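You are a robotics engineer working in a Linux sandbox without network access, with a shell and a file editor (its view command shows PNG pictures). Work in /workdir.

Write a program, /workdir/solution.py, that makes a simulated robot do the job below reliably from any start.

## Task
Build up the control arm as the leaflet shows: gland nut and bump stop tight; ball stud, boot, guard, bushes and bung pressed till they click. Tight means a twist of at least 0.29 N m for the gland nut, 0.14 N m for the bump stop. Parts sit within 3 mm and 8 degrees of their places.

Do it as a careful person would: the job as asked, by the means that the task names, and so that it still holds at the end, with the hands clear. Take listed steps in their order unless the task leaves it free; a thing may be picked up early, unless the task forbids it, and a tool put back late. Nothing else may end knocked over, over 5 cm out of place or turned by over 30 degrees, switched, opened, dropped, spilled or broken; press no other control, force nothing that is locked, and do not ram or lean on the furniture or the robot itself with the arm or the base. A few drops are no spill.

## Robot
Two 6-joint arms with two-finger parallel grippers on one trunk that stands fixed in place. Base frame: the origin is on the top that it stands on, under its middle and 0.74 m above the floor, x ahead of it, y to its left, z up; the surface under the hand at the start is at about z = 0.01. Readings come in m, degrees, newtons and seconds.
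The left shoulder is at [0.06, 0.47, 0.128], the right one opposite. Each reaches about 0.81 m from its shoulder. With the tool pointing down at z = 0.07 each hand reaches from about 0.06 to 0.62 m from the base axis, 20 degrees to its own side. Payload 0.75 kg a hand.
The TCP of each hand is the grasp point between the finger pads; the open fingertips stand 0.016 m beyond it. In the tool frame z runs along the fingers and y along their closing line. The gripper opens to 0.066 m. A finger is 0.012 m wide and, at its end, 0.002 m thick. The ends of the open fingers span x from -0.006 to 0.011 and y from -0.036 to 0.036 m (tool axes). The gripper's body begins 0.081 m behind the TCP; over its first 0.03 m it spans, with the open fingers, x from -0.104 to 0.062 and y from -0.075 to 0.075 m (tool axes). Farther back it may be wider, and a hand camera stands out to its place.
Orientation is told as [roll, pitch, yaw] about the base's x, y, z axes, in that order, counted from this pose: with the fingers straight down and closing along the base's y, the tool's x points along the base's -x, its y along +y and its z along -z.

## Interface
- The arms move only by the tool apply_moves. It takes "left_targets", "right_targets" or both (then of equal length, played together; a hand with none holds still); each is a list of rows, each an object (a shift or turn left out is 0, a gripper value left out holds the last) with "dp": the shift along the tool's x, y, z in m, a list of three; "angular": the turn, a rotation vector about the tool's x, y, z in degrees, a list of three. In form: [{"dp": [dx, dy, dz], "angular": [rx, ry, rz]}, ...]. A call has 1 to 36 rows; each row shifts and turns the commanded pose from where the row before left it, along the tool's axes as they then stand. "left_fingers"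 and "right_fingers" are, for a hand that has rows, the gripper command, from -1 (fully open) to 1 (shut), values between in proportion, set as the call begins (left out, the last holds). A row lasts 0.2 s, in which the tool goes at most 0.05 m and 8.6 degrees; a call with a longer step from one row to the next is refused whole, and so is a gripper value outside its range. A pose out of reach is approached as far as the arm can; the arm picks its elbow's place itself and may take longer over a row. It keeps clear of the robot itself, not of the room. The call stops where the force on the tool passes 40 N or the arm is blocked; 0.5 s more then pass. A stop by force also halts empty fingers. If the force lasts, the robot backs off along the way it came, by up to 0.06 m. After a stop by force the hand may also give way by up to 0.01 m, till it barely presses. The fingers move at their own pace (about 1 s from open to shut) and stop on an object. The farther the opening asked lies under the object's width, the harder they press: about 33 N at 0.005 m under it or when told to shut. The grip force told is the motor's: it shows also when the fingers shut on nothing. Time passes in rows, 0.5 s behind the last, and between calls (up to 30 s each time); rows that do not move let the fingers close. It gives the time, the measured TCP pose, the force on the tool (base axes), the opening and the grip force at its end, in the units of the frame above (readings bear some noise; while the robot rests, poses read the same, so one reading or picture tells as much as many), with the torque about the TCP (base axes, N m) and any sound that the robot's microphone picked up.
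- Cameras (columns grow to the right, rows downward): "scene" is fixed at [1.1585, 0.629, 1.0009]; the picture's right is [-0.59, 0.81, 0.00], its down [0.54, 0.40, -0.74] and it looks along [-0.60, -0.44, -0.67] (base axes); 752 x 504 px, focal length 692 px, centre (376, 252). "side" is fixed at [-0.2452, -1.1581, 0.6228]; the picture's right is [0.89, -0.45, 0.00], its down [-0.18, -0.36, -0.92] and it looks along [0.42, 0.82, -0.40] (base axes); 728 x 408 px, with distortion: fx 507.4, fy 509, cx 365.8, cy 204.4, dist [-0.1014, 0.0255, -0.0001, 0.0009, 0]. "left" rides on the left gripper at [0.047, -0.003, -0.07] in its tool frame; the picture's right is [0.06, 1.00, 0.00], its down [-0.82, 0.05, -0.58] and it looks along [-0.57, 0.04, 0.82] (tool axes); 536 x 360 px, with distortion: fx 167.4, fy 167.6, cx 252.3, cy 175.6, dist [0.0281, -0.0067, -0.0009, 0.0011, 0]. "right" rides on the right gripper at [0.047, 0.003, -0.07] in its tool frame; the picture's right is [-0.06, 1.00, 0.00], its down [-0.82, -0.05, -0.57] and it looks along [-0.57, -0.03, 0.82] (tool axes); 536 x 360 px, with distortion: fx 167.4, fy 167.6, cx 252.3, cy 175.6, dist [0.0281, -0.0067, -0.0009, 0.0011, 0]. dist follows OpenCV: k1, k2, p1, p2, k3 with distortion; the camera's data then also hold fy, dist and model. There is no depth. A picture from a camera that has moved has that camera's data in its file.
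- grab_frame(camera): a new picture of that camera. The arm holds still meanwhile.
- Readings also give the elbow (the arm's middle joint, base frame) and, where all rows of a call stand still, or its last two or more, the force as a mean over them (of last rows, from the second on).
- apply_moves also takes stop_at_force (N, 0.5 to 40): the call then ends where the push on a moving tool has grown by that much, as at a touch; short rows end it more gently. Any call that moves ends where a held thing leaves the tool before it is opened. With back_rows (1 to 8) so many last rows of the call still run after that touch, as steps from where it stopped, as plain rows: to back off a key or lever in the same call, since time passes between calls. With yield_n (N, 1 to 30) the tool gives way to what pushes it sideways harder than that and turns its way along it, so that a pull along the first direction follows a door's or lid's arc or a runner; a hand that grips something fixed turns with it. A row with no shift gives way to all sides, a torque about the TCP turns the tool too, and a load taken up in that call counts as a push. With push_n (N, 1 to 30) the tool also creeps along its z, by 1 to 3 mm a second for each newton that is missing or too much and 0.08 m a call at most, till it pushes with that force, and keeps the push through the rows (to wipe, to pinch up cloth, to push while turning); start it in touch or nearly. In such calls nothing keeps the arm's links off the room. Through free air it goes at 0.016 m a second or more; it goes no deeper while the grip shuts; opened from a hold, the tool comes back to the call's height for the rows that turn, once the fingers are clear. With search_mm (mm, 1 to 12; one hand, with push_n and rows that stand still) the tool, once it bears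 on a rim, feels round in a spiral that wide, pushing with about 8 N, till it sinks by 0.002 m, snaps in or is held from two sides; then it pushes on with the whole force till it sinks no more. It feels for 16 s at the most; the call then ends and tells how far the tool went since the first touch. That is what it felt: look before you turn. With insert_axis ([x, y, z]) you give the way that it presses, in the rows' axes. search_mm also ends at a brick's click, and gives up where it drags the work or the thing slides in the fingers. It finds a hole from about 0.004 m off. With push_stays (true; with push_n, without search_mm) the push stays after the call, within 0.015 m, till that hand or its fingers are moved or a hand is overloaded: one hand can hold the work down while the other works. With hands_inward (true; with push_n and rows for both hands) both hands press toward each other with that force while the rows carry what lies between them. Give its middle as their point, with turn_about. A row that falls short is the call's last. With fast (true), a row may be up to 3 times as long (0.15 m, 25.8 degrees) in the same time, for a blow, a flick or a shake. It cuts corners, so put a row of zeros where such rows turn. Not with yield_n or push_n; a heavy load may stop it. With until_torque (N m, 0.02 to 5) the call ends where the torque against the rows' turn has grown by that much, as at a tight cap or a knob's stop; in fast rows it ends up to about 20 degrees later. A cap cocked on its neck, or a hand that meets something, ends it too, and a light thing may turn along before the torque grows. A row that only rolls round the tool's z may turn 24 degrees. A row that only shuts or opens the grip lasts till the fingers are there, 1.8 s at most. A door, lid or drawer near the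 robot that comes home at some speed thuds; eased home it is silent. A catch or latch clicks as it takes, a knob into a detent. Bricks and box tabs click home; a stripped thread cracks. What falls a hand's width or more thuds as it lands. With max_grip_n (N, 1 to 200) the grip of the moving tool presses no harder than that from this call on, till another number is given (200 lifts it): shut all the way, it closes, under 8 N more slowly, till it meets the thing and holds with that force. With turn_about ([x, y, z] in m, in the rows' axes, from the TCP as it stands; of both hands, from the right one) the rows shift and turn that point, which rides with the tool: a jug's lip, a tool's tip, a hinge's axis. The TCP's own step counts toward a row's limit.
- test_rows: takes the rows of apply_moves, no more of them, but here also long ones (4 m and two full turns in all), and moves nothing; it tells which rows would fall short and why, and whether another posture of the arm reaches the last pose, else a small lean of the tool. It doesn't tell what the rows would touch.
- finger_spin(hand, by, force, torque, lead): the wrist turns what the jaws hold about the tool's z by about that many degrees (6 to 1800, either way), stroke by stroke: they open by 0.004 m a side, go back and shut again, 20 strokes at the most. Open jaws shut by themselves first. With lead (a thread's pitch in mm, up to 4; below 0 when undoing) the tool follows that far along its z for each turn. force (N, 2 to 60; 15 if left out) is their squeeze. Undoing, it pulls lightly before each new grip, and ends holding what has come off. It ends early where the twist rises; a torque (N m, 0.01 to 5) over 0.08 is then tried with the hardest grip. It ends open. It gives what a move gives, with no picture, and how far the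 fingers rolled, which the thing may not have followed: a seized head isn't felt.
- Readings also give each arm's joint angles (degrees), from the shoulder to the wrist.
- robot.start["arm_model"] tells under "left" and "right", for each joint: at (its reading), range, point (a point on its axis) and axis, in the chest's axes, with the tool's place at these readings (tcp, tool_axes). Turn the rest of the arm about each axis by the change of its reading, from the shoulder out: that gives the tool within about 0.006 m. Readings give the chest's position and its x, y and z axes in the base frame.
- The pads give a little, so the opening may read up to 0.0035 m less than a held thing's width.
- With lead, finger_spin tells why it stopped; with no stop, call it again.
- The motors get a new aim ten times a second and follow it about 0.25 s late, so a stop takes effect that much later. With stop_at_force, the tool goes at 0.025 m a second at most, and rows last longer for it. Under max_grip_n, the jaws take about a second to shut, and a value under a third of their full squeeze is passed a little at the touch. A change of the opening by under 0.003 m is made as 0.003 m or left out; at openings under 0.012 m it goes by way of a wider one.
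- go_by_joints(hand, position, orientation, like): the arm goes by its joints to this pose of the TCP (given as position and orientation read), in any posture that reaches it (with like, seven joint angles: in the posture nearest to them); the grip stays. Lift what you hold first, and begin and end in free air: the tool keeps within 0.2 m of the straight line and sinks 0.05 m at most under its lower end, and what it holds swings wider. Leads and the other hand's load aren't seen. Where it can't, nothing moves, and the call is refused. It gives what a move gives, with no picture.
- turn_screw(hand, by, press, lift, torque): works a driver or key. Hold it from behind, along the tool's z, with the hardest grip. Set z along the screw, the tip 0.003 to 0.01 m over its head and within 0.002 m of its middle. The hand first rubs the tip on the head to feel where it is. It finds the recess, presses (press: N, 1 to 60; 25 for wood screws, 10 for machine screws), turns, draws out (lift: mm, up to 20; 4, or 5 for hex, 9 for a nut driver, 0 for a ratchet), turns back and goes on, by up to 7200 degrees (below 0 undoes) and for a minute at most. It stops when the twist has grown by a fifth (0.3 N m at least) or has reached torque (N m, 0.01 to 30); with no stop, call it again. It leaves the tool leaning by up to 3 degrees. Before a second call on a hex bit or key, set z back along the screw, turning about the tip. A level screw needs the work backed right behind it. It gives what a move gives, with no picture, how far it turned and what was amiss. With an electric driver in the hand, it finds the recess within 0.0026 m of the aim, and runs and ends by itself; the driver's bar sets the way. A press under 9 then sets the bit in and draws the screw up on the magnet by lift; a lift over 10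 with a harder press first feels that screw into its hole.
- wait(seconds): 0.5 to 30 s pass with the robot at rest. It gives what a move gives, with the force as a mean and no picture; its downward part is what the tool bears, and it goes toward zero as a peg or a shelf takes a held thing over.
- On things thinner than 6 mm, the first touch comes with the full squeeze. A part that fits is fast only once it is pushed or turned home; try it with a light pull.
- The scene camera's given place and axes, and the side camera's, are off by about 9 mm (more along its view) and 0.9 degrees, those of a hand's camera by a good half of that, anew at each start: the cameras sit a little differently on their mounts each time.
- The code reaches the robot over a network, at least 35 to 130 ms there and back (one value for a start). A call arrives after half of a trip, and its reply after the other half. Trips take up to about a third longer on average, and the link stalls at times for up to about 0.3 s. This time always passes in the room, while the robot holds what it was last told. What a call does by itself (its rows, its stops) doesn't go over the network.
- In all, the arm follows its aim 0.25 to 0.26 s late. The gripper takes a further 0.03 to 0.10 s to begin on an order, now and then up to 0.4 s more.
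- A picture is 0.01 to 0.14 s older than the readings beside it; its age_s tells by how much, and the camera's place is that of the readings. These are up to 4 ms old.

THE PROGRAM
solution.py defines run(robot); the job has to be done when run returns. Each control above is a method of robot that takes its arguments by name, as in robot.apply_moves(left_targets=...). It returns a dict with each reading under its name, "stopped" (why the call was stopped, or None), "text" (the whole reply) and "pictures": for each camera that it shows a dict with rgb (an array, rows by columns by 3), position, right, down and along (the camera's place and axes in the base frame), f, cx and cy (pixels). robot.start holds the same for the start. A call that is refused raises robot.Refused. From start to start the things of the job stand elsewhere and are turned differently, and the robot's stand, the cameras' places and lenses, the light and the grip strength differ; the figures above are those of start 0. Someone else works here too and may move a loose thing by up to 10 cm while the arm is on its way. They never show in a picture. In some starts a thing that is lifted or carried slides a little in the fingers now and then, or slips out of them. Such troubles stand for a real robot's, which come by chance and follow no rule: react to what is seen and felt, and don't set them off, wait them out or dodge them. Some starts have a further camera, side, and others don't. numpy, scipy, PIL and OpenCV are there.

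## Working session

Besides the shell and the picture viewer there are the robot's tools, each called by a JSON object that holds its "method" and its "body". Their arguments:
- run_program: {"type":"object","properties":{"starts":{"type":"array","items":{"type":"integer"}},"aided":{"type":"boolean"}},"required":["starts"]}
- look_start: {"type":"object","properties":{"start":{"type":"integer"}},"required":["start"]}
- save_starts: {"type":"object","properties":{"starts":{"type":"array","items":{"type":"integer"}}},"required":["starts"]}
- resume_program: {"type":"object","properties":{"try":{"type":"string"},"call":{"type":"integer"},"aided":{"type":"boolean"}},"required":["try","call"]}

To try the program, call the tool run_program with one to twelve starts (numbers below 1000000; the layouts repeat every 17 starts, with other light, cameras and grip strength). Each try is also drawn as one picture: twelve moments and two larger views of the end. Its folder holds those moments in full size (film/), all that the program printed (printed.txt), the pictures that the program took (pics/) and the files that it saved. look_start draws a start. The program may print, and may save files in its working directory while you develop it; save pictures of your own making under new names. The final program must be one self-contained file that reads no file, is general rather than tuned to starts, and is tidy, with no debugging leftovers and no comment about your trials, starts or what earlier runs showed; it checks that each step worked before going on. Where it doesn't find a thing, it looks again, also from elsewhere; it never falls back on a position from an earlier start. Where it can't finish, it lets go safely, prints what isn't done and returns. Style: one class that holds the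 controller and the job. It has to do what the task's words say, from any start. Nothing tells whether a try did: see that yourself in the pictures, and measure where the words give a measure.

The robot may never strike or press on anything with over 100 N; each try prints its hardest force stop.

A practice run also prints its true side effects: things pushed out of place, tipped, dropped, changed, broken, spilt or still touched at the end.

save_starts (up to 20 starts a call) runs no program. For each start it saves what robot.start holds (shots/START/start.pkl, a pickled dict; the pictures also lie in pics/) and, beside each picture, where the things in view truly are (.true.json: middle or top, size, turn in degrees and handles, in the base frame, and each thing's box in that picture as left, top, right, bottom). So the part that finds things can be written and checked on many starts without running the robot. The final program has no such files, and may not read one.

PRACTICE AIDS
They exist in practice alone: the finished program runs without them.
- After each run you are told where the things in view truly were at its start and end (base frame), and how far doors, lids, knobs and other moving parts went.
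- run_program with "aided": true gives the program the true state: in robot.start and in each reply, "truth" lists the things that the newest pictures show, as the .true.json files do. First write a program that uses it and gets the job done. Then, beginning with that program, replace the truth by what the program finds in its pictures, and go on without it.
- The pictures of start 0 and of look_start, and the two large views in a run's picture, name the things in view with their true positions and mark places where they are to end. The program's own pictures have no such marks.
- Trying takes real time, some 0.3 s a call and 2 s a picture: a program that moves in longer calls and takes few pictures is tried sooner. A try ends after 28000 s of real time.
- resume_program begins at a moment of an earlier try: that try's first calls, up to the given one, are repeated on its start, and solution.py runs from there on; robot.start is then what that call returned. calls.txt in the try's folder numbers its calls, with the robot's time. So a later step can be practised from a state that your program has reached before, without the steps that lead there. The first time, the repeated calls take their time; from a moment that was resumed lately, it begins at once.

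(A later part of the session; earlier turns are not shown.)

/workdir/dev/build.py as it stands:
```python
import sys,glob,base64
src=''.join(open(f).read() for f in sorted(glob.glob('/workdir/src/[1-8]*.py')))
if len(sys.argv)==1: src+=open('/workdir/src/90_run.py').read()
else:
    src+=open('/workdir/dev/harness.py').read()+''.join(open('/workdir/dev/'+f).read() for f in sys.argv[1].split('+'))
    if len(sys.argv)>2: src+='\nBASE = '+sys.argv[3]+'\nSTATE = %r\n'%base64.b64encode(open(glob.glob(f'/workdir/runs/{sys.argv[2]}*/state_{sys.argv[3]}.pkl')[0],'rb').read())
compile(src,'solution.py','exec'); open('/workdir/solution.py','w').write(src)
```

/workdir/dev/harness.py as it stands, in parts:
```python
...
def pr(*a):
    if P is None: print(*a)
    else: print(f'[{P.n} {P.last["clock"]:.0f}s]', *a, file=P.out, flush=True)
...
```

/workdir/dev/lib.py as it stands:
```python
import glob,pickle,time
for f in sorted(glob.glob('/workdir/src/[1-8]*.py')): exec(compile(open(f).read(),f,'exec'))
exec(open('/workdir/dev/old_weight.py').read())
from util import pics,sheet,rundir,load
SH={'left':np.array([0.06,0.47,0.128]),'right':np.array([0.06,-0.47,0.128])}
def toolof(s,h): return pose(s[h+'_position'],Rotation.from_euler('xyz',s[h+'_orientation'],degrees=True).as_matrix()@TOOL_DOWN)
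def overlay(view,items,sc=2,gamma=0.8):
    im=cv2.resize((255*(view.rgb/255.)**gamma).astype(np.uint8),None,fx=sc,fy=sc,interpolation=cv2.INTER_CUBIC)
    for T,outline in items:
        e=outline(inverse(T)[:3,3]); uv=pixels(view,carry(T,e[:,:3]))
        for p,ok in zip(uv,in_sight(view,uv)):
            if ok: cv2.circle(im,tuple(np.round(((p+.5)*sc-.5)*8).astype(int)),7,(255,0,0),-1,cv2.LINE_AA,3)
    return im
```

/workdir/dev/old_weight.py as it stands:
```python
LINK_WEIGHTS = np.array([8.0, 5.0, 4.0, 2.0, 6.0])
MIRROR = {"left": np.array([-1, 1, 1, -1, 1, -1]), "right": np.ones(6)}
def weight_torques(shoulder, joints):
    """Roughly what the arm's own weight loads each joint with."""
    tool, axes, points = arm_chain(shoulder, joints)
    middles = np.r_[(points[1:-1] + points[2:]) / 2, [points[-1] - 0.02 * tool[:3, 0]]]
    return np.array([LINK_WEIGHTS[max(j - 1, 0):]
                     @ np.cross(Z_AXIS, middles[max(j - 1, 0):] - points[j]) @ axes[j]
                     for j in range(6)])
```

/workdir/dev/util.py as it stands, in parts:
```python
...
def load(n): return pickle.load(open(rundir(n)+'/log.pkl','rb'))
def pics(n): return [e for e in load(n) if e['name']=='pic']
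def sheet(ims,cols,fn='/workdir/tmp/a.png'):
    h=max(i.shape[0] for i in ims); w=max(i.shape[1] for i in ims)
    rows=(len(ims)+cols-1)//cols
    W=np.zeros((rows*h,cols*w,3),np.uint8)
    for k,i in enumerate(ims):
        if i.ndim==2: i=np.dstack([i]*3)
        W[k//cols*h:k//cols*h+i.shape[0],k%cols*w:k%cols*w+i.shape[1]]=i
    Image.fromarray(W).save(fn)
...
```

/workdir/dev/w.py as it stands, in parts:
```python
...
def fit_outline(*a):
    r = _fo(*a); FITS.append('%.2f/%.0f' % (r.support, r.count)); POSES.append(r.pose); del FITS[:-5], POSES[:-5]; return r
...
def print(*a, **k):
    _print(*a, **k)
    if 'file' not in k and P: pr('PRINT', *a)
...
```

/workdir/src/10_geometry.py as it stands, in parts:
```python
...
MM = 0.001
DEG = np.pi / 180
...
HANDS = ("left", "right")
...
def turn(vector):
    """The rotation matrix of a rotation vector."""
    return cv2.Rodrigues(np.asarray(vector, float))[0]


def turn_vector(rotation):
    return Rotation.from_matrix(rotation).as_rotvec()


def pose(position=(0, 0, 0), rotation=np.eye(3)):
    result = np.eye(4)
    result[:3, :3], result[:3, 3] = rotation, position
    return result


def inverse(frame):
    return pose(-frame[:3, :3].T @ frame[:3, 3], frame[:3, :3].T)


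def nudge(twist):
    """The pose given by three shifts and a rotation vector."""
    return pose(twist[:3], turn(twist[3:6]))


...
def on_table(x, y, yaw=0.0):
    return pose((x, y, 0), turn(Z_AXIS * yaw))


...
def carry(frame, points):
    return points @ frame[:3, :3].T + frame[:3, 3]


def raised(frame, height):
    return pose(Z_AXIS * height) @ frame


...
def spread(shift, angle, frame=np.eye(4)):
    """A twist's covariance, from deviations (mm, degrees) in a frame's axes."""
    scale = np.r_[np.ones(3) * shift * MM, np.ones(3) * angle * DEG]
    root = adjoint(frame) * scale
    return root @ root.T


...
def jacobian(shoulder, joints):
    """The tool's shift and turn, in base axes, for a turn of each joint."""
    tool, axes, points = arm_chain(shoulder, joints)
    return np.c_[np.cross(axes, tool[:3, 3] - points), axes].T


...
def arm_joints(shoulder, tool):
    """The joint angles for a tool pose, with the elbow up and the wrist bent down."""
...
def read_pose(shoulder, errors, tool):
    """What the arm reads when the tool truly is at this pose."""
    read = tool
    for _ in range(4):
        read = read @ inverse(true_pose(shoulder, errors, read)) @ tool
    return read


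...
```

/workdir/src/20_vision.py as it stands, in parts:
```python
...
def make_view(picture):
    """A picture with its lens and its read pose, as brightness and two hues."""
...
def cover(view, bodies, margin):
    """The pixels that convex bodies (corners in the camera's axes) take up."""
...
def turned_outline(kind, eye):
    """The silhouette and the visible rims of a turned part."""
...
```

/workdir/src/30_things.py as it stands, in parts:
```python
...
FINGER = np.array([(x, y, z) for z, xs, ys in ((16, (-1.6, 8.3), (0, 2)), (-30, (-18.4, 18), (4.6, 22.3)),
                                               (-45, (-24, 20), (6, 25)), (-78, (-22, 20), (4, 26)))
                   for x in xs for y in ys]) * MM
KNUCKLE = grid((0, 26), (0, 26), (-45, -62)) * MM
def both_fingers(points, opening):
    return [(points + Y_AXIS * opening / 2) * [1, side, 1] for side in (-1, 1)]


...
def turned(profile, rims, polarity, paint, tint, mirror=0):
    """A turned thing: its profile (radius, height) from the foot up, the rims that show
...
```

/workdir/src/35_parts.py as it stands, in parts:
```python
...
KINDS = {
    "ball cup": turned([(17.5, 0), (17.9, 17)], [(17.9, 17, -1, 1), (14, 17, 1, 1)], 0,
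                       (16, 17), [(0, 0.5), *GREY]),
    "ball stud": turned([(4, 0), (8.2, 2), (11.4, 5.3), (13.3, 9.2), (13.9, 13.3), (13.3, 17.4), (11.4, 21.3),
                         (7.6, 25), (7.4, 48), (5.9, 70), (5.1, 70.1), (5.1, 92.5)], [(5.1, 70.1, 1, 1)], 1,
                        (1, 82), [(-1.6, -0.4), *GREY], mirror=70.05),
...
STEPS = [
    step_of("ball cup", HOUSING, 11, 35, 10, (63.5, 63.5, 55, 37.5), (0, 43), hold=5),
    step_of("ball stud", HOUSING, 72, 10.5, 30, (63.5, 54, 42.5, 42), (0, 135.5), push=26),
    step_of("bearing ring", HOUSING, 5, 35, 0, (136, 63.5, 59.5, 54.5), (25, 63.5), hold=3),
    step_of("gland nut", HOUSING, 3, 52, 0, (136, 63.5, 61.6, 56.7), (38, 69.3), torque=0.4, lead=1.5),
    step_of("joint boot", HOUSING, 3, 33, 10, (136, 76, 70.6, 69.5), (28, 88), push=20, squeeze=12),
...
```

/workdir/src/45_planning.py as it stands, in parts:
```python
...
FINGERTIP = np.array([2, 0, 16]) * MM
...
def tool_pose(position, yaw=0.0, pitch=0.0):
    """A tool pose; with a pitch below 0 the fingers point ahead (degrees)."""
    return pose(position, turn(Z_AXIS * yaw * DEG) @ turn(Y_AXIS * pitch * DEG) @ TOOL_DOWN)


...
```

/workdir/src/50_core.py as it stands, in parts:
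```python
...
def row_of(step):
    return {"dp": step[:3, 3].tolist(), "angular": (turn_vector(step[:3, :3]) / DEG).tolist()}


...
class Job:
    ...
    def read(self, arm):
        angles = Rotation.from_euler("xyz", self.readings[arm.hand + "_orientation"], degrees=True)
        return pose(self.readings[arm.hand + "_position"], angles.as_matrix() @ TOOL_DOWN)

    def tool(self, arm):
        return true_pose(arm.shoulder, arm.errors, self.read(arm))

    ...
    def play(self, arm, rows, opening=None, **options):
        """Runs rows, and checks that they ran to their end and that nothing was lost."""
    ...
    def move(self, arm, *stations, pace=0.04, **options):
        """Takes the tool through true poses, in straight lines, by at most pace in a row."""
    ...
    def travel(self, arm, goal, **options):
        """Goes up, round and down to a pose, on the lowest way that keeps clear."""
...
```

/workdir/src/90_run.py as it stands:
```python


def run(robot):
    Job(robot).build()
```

```bash
cd /workdir/dev; cat > t_stiff.py <<'E'
from lib import *
import sys
np.set_printoptions(precision=2)
def seq(run):
    L=[e for e in load(run) if e['name']!='pic']
    for a,b in zip(L,L[1:]):
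        k=b['args']
        if b['name']!='apply_moves' or 'push_n' in k or b['reply']['stopped']: continue
        h='left' if 'left_targets' in k else 'right'
        D=np.eye(4)
        for r in k[h+'_targets']: D=D@nudge(np.r_[r['dp'],np.array(r.get('angular',[0,0,0]))*DEG])
        Ta,Tb=toolof(a['reply'],h),toolof(b['reply'],h); qa,qb=arm_joints(SH[h],Ta),arm_joints(SH[h],Tb)
        tau=lambda q,r:-jacobian(SH[h],q).T@np.r_[r[h+'_ft_force'],r[h+'_ft_torque']]
        yield SimpleNamespace(h=h,n=b['n'],size=np.linalg.norm(D[:3,3]),dc=arm_joints(SH[h],Ta@D)-qa,dq=qb-qa,ta=tau(qa,a['reply']),tb=tau(qb,b['reply']),q=qb)
if __name__=='__main__':
  for run in [(11,0),(11,9),(11,11),9]:
    S=list(seq(run))
    for h in HANDS:
        s=[e for e in S if e.h==h and 0.001<e.size<0.045]
        if len(s)<15: continue
        X=np.array([e.dc-e.dq for e in s]); Y=np.array([e.tb-e.ta for e in s]); k=(X*Y).sum(0)/(X*X).sum(0)
        b=[e for e in S if e.h==h and e.size>0.008]
        fr=[[e.tb[j]*np.sign(e.dq[j]) for e in b if abs(e.dq[j])>0.015 and (e.size<0.06 or j in(0,3,5))] for j in range(6)]
        print(run,h,len(s),'kp',k,'res',(Y-k*X).std(0),'\n    fric',np.array([np.median(f) for f in fr]),'+-',np.array([np.std(f) for f in fr]))
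E
python3 t_stiff.py
```

```text
(11, 0) left 49 kp [ 67.06 174.43  97.96   2.83  55.49  -0.41] res [0.36 1.44 1.02 0.16 0.6  0.03] 
    fric [-0.05  0.61  0.42  0.02  0.06  0.  ] +- [0.22 0.36 0.57 0.1  0.79 0.02]
(11, 9) left 126 kp [ 11.14 116.53 103.16   3.4   39.72   1.77] res [0.27 1.18 0.6  0.13 0.36 0.04] 
    fric [ 0.02  0.52  0.57 -0.01 -0.01  0.  ] +- [0.22 0.35 0.36 0.11 0.31 0.02]
(11, 9) right 136 kp [ 30.5  104.44  74.42   3.05  15.89   1.1 ] res [0.4  1.4  0.81 0.16 0.55 0.03] 
    fric [ 0.02  0.61  0.71  0.02 -0.23  0.  ] +- [0.22 0.44 0.63 0.11 0.46 0.02]
(11, 11) left 99 kp [  2.7  116.48 105.44   6.1   19.1    2.11] res [0.34 1.36 0.71 0.16 0.43 0.03] 
    fric [ 0.05  0.52  0.53  0.05 -0.03  0.01] +- [0.19 0.5  0.39 0.11 0.33 0.03]
9 left 33 kp [ 10.99 204.86  85.27  -1.3   59.06   0.18] res [0.26 1.45 0.61 0.13 0.31 0.04] 
    fric [-0.02  0.61  0.48  0.05  0.06  0.  ] +- [0.16 0.25 0.29 0.12 0.16 0.01]
9 right 31 kp [ 17.83 152.22 128.8   11.6   68.91   2.37] res [0.36 2.28 0.76 0.15 0.66 0.04] 
    fric [-0.04  0.35  0.44  0.13  0.19 -0.  ] +- [0.25 1.41 0.46 0.07 0.72 0.01]
```

```bash
cd /workdir/dev; cat > t_dbg.py <<'E'
from t_stiff import *
np.set_printoptions(precision=1,formatter={'float':lambda x:'%5.1f'%x})
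c=0
for e in seq((11,0)):
    if 87<=e.n<=126 or 130<=e.n<=136:
        if e.n==130: c=0
        c=c+e.dc-e.dq; print(e.n,'dq',e.dq/DEG,'cum',c/DEG,'tau',e.tb[:5])
E
python3 t_dbg.py
```

```text
87 dq [ 36.2   2.6 -17.2  -0.4 -10.7  -8.7] cum [ -0.9   1.1   0.3   2.1  -0.6  -0.8] tau [ -0.1  -0.3  -1.3  -0.0  -1.3]
89 dq [ -0.9   0.9   7.5   2.0  -8.4  -1.2] cum [ -0.8   1.2   0.6   2.2  -0.3  -0.6] tau [  0.3   0.8   0.5   0.1   0.1]
91 dq [ -0.0  -0.2   3.2   0.5  -2.1  -0.2] cum [ -0.8   1.2  -0.3   2.0   0.3  -0.4] tau [  0.3   1.3   0.9   0.1   0.2]
92 dq [ -0.0   0.2   0.2  -0.2  -0.8   0.4] cum [ -0.7   1.2   0.5   1.9  -0.3  -0.5] tau [  0.2   0.3   0.3  -0.0   0.1]
93 dq [  0.0  -0.0   0.1  -0.1  -0.1   0.1] cum [ -0.7   1.2   0.4   2.1  -0.2  -0.6] tau [  0.0   0.6   0.4  -0.1   0.1]
94 dq [ -0.0   0.5 -11.9  -0.1  13.4   0.6] cum [ -0.7  -0.6  -0.4   2.0   0.3  -0.6] tau [  0.4  -0.8  -0.3   0.2   0.2]
95 dq [ -0.0  -0.2   0.1   0.1  -2.1  -0.1] cum [ -0.6  -0.3  -0.1   1.9   0.0  -0.8] tau [  0.3   0.4   1.5   0.1   1.4]
97 dq [  0.1  -0.7   8.1  -0.1  -7.8  -0.7] cum [ -0.6   0.2   0.5   2.0  -0.2  -0.6] tau [  0.2   0.1   1.0   0.0   0.9]
99 dq [ -0.0  -0.1   2.2   0.2  -1.9  -0.1] cum [ -0.5   0.5   0.7   2.0  -0.3  -0.4] tau [  0.3   0.6   0.2   0.1  -0.1]
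100 dq [  0.0  -0.0   2.1   0.0  -2.0  -0.0] cum [ -0.5   1.2   0.7   2.0  -0.5  -0.2] tau [ -0.1   1.3   0.8  -0.0   0.1]
101 dq [  0.0  -0.0   0.1   0.0  -0.1  -0.0] cum [ -0.5   1.2   0.6   2.0  -0.4  -0.2] tau [  0.1   0.9   0.7   0.0   0.2]
102 dq [ -0.0   0.6 -11.6  -0.1  13.1   0.9] cum [ -0.5  -0.1  -1.3   1.9   0.7  -0.5] tau [  0.5  -0.5   0.0   0.1   0.4]
103 dq [  0.0   0.1  -0.9  -0.1  -1.2   0.0] cum [ -0.5   0.2  -0.9   1.9   0.2  -0.7] tau [  0.3  -1.1  -0.6   0.1  -0.0]
105 dq [ -0.0  -0.8   7.7   0.1  -8.2  -0.8] cum [ -0.5   0.9  -0.2   2.0   0.2  -0.5] tau [ -0.6   0.7   1.0  -0.2   0.6]
107 dq [  0.0   0.3   2.8   0.2  -1.6   0.1] cum [ -0.5   1.2  -0.2   1.9   0.1  -0.5] tau [  0.4  -0.8  -1.5   0.2  -1.1]
108 dq [  0.0   0.5   1.0  -0.1  -1.9   0.0] cum [ -0.5   1.2   0.4   1.9  -0.1  -0.6] tau [  0.2   0.4   0.3   0.0   0.1]
109 dq [  0.0  -0.1   2.1  -0.2  -1.6  -0.0] cum [ -0.6   1.4   0.0   2.1   0.1  -0.7] tau [ -0.0   0.5   0.4  -0.0   0.1]
110 dq [ -0.0   0.5   0.0   0.2  -0.3  -0.4] cum [ -0.6   1.3   0.1   2.2  -0.1  -0.5] tau [ -0.2   0.5   0.3  -0.1   0.0]
111 dq [  0.0   0.3  -0.0   0.2  -0.1   0.0] cum [ -0.6   1.0   0.0   2.0   0.2  -0.5] tau [  0.1   0.9   0.7   0.0   0.2]
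112 dq [ -0.0  -0.0   0.1   0.1  -0.1  -0.1] cum [ -0.6   1.0  -0.1   1.9   0.3  -0.4] tau [  0.3   2.2   1.4   0.1   0.2]
113 dq [  0.0   0.4  -5.3  -0.1   6.8   0.4] cum [ -0.6  -0.2  -1.0   1.8   0.6  -0.5] tau [  0.1  -2.1  -1.3   0.1  -0.2]
115 dq [-35.4 -25.6  27.5  -1.9  -3.5  10.1] cum [  0.0  -0.2  -1.2   0.0   0.7   0.4] tau [ -0.1  -0.7   0.8  -0.1   0.8]
116 dq [  0.3   0.0   1.9  -1.3  -2.3   0.5] cum [  0.3  -0.0  -0.8  -0.4   0.5   0.8] tau [  0.2  -0.8   0.7   0.1   0.8]
117 dq [  0.2  -0.1   2.2  -0.7  -2.3   0.5] cum [  0.4   0.6  -0.9  -0.1   0.6   0.8] tau [  0.5  -1.1  -0.7   0.2  -0.1]
119 dq [  0.1   0.1   0.8   0.3  -1.1   0.3] cum [  0.3   1.3  -0.6  -0.1   0.3   0.5] tau [ -0.1  -0.3  -0.2   0.0  -0.2]
120 dq [  0.0   0.6   0.9   0.0  -1.1   0.0] cum [  0.1   1.4  -1.0  -0.1   0.8   0.2] tau [  0.3  -0.0  -0.0   0.1  -0.1]
121 dq [ -0.1   0.5   0.0   0.2   0.2  -0.7] cum [  0.1   1.2  -1.0  -0.3   0.7   0.6] tau [ -0.1  -0.3  -0.7  -0.0  -0.3]
122 dq [ -0.1   0.0   0.4  -0.5  -0.8   0.5] cum [  0.1   1.1  -0.7  -0.0   0.5   0.5] tau [ -0.4  -0.2  -0.3  -0.2  -0.2]
123 dq [ -0.0  -0.0   0.6  -0.0  -0.8  -0.0] cum [  0.1   1.1  -0.6   0.3   0.5   0.5] tau [  0.2  -0.0  -0.0   0.0  -0.1]
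124 dq [  0.1   0.1   0.2   0.4  -0.1   0.1] cum [  0.1   1.1  -0.6   0.2   0.5   0.4] tau [ -0.7  -0.1   0.2  -0.2   0.1]
125 dq [ -0.0   0.4   1.0   0.1  -1.1  -0.2] cum [  0.1   1.1  -0.4  -0.0   0.1   0.5] tau [ -0.3   0.5  -0.0  -0.1  -0.4]
126 dq [ -0.1   0.2   0.8  -0.0  -1.6  -0.1] cum [  0.2   1.0  -0.7  -0.2   0.7   0.7] tau [  0.3   1.9   1.5   0.1   0.3]
130 dq [ -0.1   0.0  -0.6   0.1   2.1  -0.1] cum [  0.1  -0.9  -1.2  -0.0   0.6  -0.0] tau [  0.5   9.9   9.1   0.1   3.1]
131 dq [  0.0   0.1  -0.7  -0.1   2.1   0.2] cum [  0.0  -1.5  -1.7   0.1   0.2  -0.3] tau [  0.6   8.3   6.8   0.1   2.0]
132 dq [  0.0   0.1  -0.6   0.0   1.7  -0.0] cum [ -0.0  -2.1  -2.0   0.1  -0.1  -0.3] tau [  0.3   5.1   4.1   0.1   1.2]
133 dq [  0.1   0.8   0.3   0.1   0.8  -0.1] cum [ -0.1  -2.9  -2.3   0.0  -0.9  -0.2] tau [  0.0   0.5   0.3   0.0   0.1]
134 dq [  0.0  -1.1  -6.3   0.1   9.6  -0.4] cum [ -0.2  -4.3  -3.5   0.1  -0.6  -0.1] tau [ -0.1  -0.6  -0.3  -0.0   0.1]
135 dq [ -0.0  -0.1  -3.3   0.0   3.4  -0.1] cum [ -0.2  -4.4  -3.3   0.1  -0.7  -0.0] tau [ -0.1  -0.7  -0.4  -0.0   0.1]
136 dq [  0.0  -0.0  -0.1  -0.0   0.1   0.0] cum [ -0.2  -4.4  -3.2   0.1  -0.7  -0.0] tau [  0.3  -0.9  -0.4   0.1   0.1]
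```

```bash
cd /workdir/dev; cat > x5.py <<'E'
def mv(j, arm, goal, pace, ease):
    a = j.read(arm); b = read_pose(arm.shoulder, arm.errors, goal); d = np.linalg.norm((b - a)[:3, 3])
    n = 1 + int(d / pace) if not ease else 2 + int(np.sqrt(d / pace))
    s = np.arange(n + 1) / n
    if ease: s = 1 - (1 - s) ** 2
    sw = turn_vector(a[:3, :3].T @ b[:3, :3])
    way = [pose(a[:3, 3] + k * (b - a)[:3, 3], a[:3, :3] @ turn(k * sw)) for k in s]
    j.play(arm, [row_of(inverse(p) @ q) for p, q in zip(way, way[1:])])
def exp(j):
    arm = j.arms[0]
    for pos, yaw in (((0.33, 0.05, 0.11), -57), ((0.40, 0.45, 0.05), 0)):
        g = tool_pose(pos, yaw); j.travel(arm, raised(g, 0.06))
        for pace, ease in ((0.006, 0), (0.002, 0), (0.0008, 1), (0.0003, 1)):
            for rep in range(2):
                j.move(arm, pose((0.02 * rep - 0.01, 0.03 * rep - 0.015, 0.08)) @ g); j.move(arm, raised(g, 0.055)); E = []; t = j.readings['clock']
                for h in (35, 22, 12, 5, 0):
                    mv(j, arm, raised(g, h * MM), pace, ease); e = (j.tool(arm) - raised(g, h * MM))[:3, 3] * 1e3; E.append([np.hypot(*e[:2]), e[2]])
                pr(pace, ease, np.array(E).T.round(1).tolist(), round(j.readings['clock'] - t, 1))
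E
python3 build.py x5.py 011_start0 86
```

```text
(no output)
```

{"method": "resume_program", "body": {"try": "011_start0", "call": 86, "aided": true}}

```text
start 0: the program ran to its end; ended at 348 s after 114 calls; force stops 0; side effects: none; picture: runs/012_start0/film.png
truly, at the start (base frame, m): ball cup middle [0.239, 0.285, 0.009], turned 42.0 degrees; bearing ring middle [0.302, 0.24, 0.005], turned -110.0 degrees; bush sleeve middle [0.369, -0.367, 0.024], turned -130.0 degrees; bush sleeve middle [0.27, -0.398, 0.024], turned 164.0 degrees; ball stud middle [0.627, 0.263, 0.047], turned 116.0 degrees; gland nut middle [0.555, 0.162, 0.009], turned 138.0 degrees; joint boot middle [0.552, 0.426, 0.012], turned -136.0 degrees; stud guard middle [0.453, 0.298, 0.033], turned 168.0 degrees; small arm bush middle [0.123, -0.222, 0.022], turned 38.0 degrees; large arm bush middle [0.434, -0.456, 0.022], turned -137.0 degrees; bump stop middle [0.215, -0.48, 0.02], turned 30.0 degrees; drain bung middle [0.328, -0.486, 0.01], turned -18.0 degrees; leaflet middle [0.663, -0.132, 0.133], turned -95.0 degrees
truly, at the end (base frame, m): ball cup middle [0.335, 0.05, 0.047], turned 22.0 degrees; bearing ring middle [0.302, 0.24, 0.005], turned -110.0 degrees; bush sleeve middle [0.369, -0.367, 0.024], turned -130.0 degrees; bush sleeve middle [0.27, -0.398, 0.024], turned 164.0 degrees; ball stud middle [0.627, 0.263, 0.047], turned 116.0 degrees; gland nut middle [0.555, 0.162, 0.009], turned 138.0 degrees; joint boot middle [0.552, 0.426, 0.012], turned -136.0 degrees; stud guard middle [0.495, 0.337, 0.033], turned 167.0 degrees; small arm bush middle [0.123, -0.222, 0.022], turned 38.0 degrees; large arm bush middle [0.434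, -0.456, 0.022], turned -137.0 degrees; bump stop middle [0.215, -0.48, 0.02], turned 30.0 degrees; drain bung middle [0.328, -0.486, 0.01], turned -18.0 degrees
```

```bash
cd /workdir; cat runs/012*/out.txt
```

```text
[94 173s] 0.006 0 [[1.1, 0.6, 0.1, 0.1, 1.4], [-3.6, 2.8, 1.2, 7.0, 2.8]] 5.8
[101 182s] 0.006 0 [[0.5, 1.0, 0.3, 0.2, 0.7], [1.8, 4.6, 6.1, 1.9, -1.0]] 6.4
[108 194s] 0.002 0 [[1.1, 1.0, 1.3, 1.2, 0.8], [1.2, -0.2, 6.4, 5.8, -0.1]] 9.7
[115 206s] 0.002 0 [[1.9, 0.6, 0.1, 0.1, 1.2], [5.9, 0.9, 0.7, 0.0, -3.1]] 10.9
[122 217s] 0.0008 1 [[0.9, 0.3, 0.5, 0.8, 0.7], [0.1, 1.2, 1.3, 5.6, 6.3]] 8.4
[129 228s] 0.0008 1 [[2.1, 0.5, 0.9, 1.9, 2.1], [-1.6, 4.2, 4.3, 3.1, 2.2]] 8.9
[136 241s] 0.0003 1 [[1.0, 1.4, 0.7, 1.0, 0.8], [-0.4, 1.4, 4.3, 3.6, 3.3]] 11.2
[143 255s] 0.0003 1 [[0.5, 0.4, 0.3, 0.2, 0.4], [2.7, 2.4, 4.3, 5.5, -1.0]] 11.8
[151 266s] 0.006 0 [[0.8, 0.5, 1.0, 0.4, 0.2], [-1.7, 0.9, -0.3, 0.4, -0.3]] 5.7
[158 274s] 0.006 0 [[0.4, 0.2, 0.1, 0.3, 1.0], [6.8, 0.9, -0.1, 0.7, -0.1]] 6.1
[165 287s] 0.002 0 [[0.8, 1.0, 1.0, 0.4, 1.0], [-1.1, 0.2, -0.7, 0.6, 0.2]] 10.3
[172 299s] 0.002 0 [[1.3, 1.3, 1.4, 0.4, 1.1], [7.7, -2.3, 1.3, -0.1, 0.6]] 10.4
[179 310s] 0.0008 1 [[5.5, 0.1, 0.3, 0.4, 0.5], [2.6, -0.6, -1.0, 1.1, 0.7]] 8.5
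[186 321s] 0.0008 1 [[0.6, 0.9, 1.0, 0.9, 0.8], [7.3, 0.4, 0.3, 0.5, -0.3]] 9.0
[193 334s] 0.0003 1 [[5.8, 1.0, 0.6, 1.1, 1.3], [2.9, -0.9, 0.3, 0.1, -0.5]] 11.1
[200 348s] 0.0003 1 [[3.0, 0.6, 0.8, 0.2, 0.4], [5.7, 0.9, -0.6, -0.5, 0.2]] 11.1
[200 348s] cpu 1
```

```bash
cd /workdir/dev; cat > vw.py <<'E'
from lib import *
import sys
def view_of(e):
    v=make_view(e['pic']); v.camera=e['camera']; v.e=e; v.truth=e['truth']
    v.masked=cover(v,[carry(inverse(e['mount']),b) for p in(FINGER,KNUCKLE) for b in both_fingers(p,e['opening'])],4)
    v.masked[:3]=v.masked[-3:]=True; v.masked[:,:3]=v.masked[:,-3:]=True
    return v
def held_fit(v,reach=5):
    e=v.e; kind=STEPS[e['step']].kind; o=partial(turned_outline,kind)
    return fit_outline(v,inverse(e['mount'])@e['held'],o,spread(1,[.5,.7,.1],inverse(e['held'])@pose(FINGERTIP)),reach),o
if __name__=='__main__':
    ims=[]
    for r in sys.argv[2:]:
        for e in pics(tuple(map(int,r.split(',')))):
            if e.get('held') is not None and str(e['step']) in sys.argv[1].split(','):
                v=view_of(e); f,o=held_fit(v); im=overlay(v,[(f.pose,o)],2)[:480,380:640].copy(); cv2.putText(im,f"{e['n']} {f.support:.2f}",(2,14),0,.5,(255,255,0)); ims.append(im)
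    sheet(ims,6)
E
python3 vw.py 1,4 11,0 11,9 11,11
```

```text
(no output)
```

View /workdir/tmp/a.png

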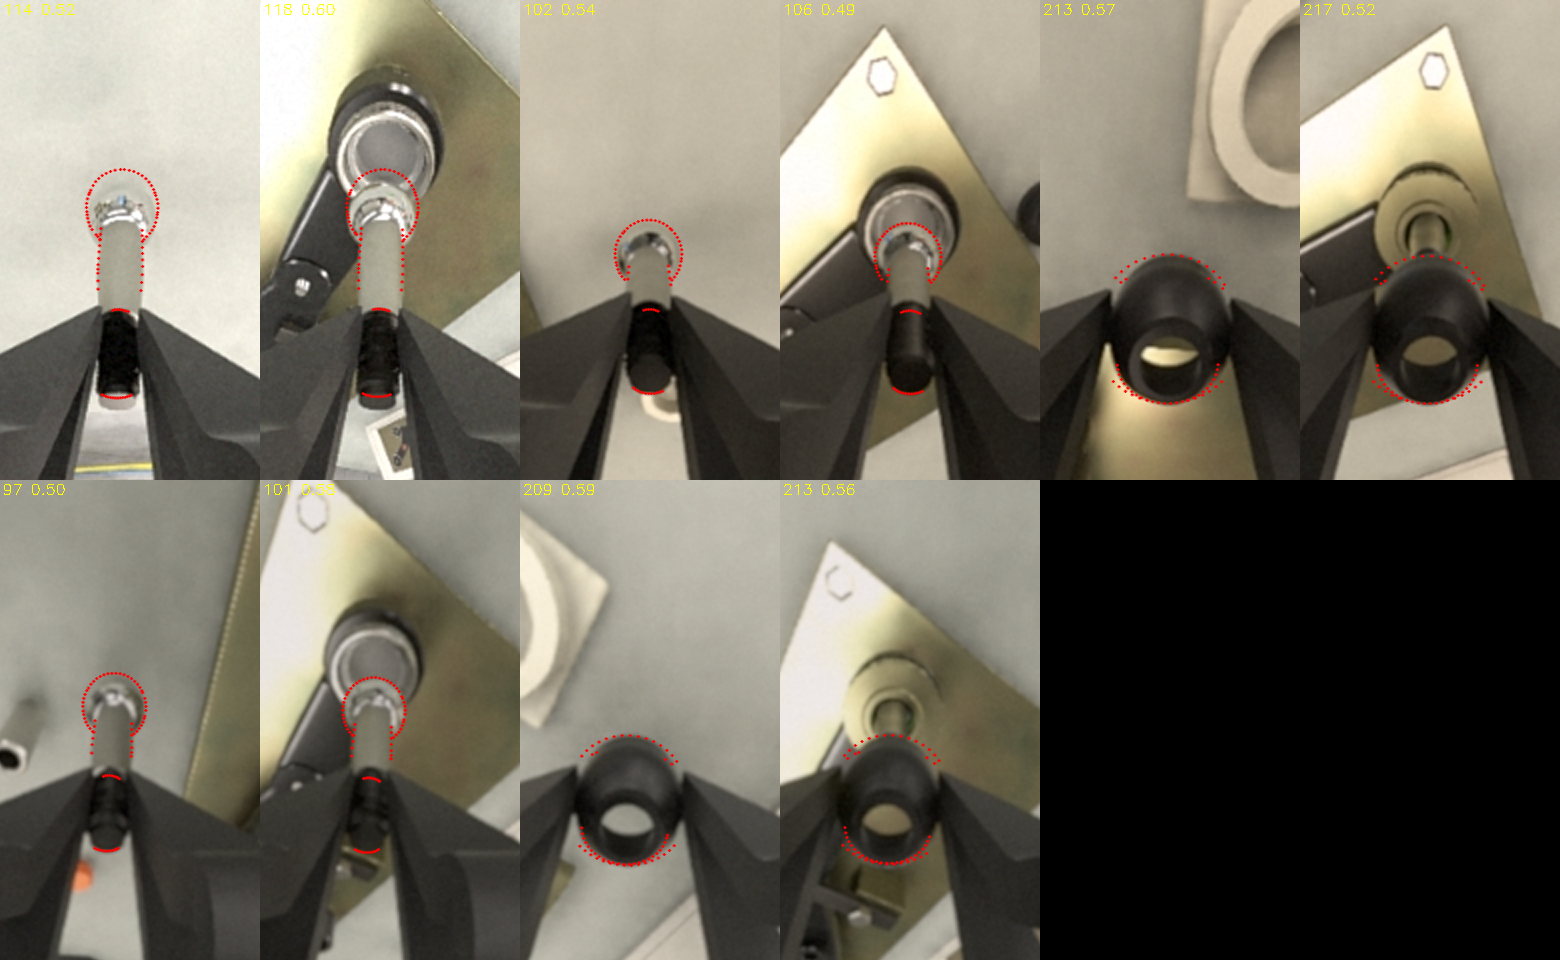

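```bash
cd /workdir/dev; cat > t_dbg.py <<'E'
from vw import *
E=[e for r in((11,0),(11,9),(11,11)) for e in pics(r)]
V=[view_of(e) for e in E if e.get('step')==1 and ('pick' in e['tag'] or 'hover' in e['tag'] or 'approach' in e['tag'])]
def score(p,verbose=False):
    zt,rt,top,rtop,rs,zc,rb,rsh=p; a=np.radians([-70,-50,-30,-10,10,30,50])
    k=turned([*zip(rb*np.cos(a),zc+rb*np.sin(a)),(rsh,zc+12),(rsh,48),(rs,zt),(rt,zt+.1),(rt,top-1),(rtop,top)],[(rt,zt+.1,1,1)],1,(1,82),[(0,0)]*3,mirror=zt+.05); o=partial(turned_outline,k); S=[]
    for v in V:
        e=v.e
        if e['held'] is None:
            c=[t for t in v.truth if t['name']=='ball stud'][0]['centre']; f=fit_outline(v,inverse(v.camera)@on_table(*c[:2]),o,spread([3,3,.5],.2),8)
        else: f=fit_outline(v,inverse(e['mount'])@e['held'],o,spread(1,[.5,.7,.1],inverse(e['held'])@pose(FINGERTIP)),6)
        S.append(f.support)
    if verbose: print(np.round(S,2))
    return np.mean(S)
p=np.array([68,5.6,93,4.8,6.2,13.3,13.9,7.4]); b=score(p,1)
for it in range(3):
    for i,s in enumerate([.7,.25,.6,.4,.3,.7,.3,.25]):
        for d in(1,-1):
            q=p.copy(); q[i]+=d*s; c=score(q)
            if c>b+.002: p,b=q,c; break
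    print(p,b)
score(p,1)
B=[view_of(e) for e in E if e.get('step')==4 and e['held'] is not None]; k=KINDS['joint boot']
for sx in(1,1.05,1.1):
  print(sx,[np.round(np.mean([fit_outline(v,inverse(v.e['mount'])@v.e['held'],lambda eye:turned_outline(k,eye/[sx,sy,1])*[sx,sy,1,sx,sy,1,1,1],spread(1,[.5,.7,.1],inverse(v.e['held'])@pose(FINGERTIP)),5).support for v in B]),2) for sy in(.75,.8,.85,.9)],[v.e['opening'] for v in B])
E
python3 t_dbg.py | sed 's/np.float64//g'
```

```text
[0.82 0.78 0.79 0.78 0.78 0.79 0.46 0.85 0.78 0.79 0.62 0.53 0.83 0.8  0.67 0.54]
[67.3   5.85 93.6   5.2   6.2  14.   13.6   7.65] 0.8453964240094353
[67.3   5.85 93.6   5.2   6.2  14.   13.3   7.9 ] 0.8605320953898379
[67.3  5.6 93.6  4.8  6.2 14.  13.3  7.9] 0.8667150498001919
[0.92 0.92 0.9  0.94 0.89 0.92 0.87 0.91 0.83 0.82 0.81 0.76 0.87 0.85 0.78 0.88]
1 [(0.57), (0.58), (0.6), (0.56)] [0.0321, 0.03, 0.0323, 0.03]
1.05 [(0.58), (0.56), (0.53), (0.49)] [0.0321, 0.03, 0.0323, 0.03]
1.1 [(0.5), (0.52), (0.52), (0.5)] [0.0321, 0.03, 0.0323, 0.03]
```

```bash
cd /workdir; ls; wc -l src/*
```

```text
dev
pics
runs
shots
solution.py
src
start0
tmp
  167 src/10_geometry.py
  306 src/20_vision.py
   86 src/30_things.py
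   61 src/35_parts.py
  125 src/40_finding.py
   80 src/45_planning.py
  529 src/50_core.py
    4 src/90_run.py
 1358 total
```

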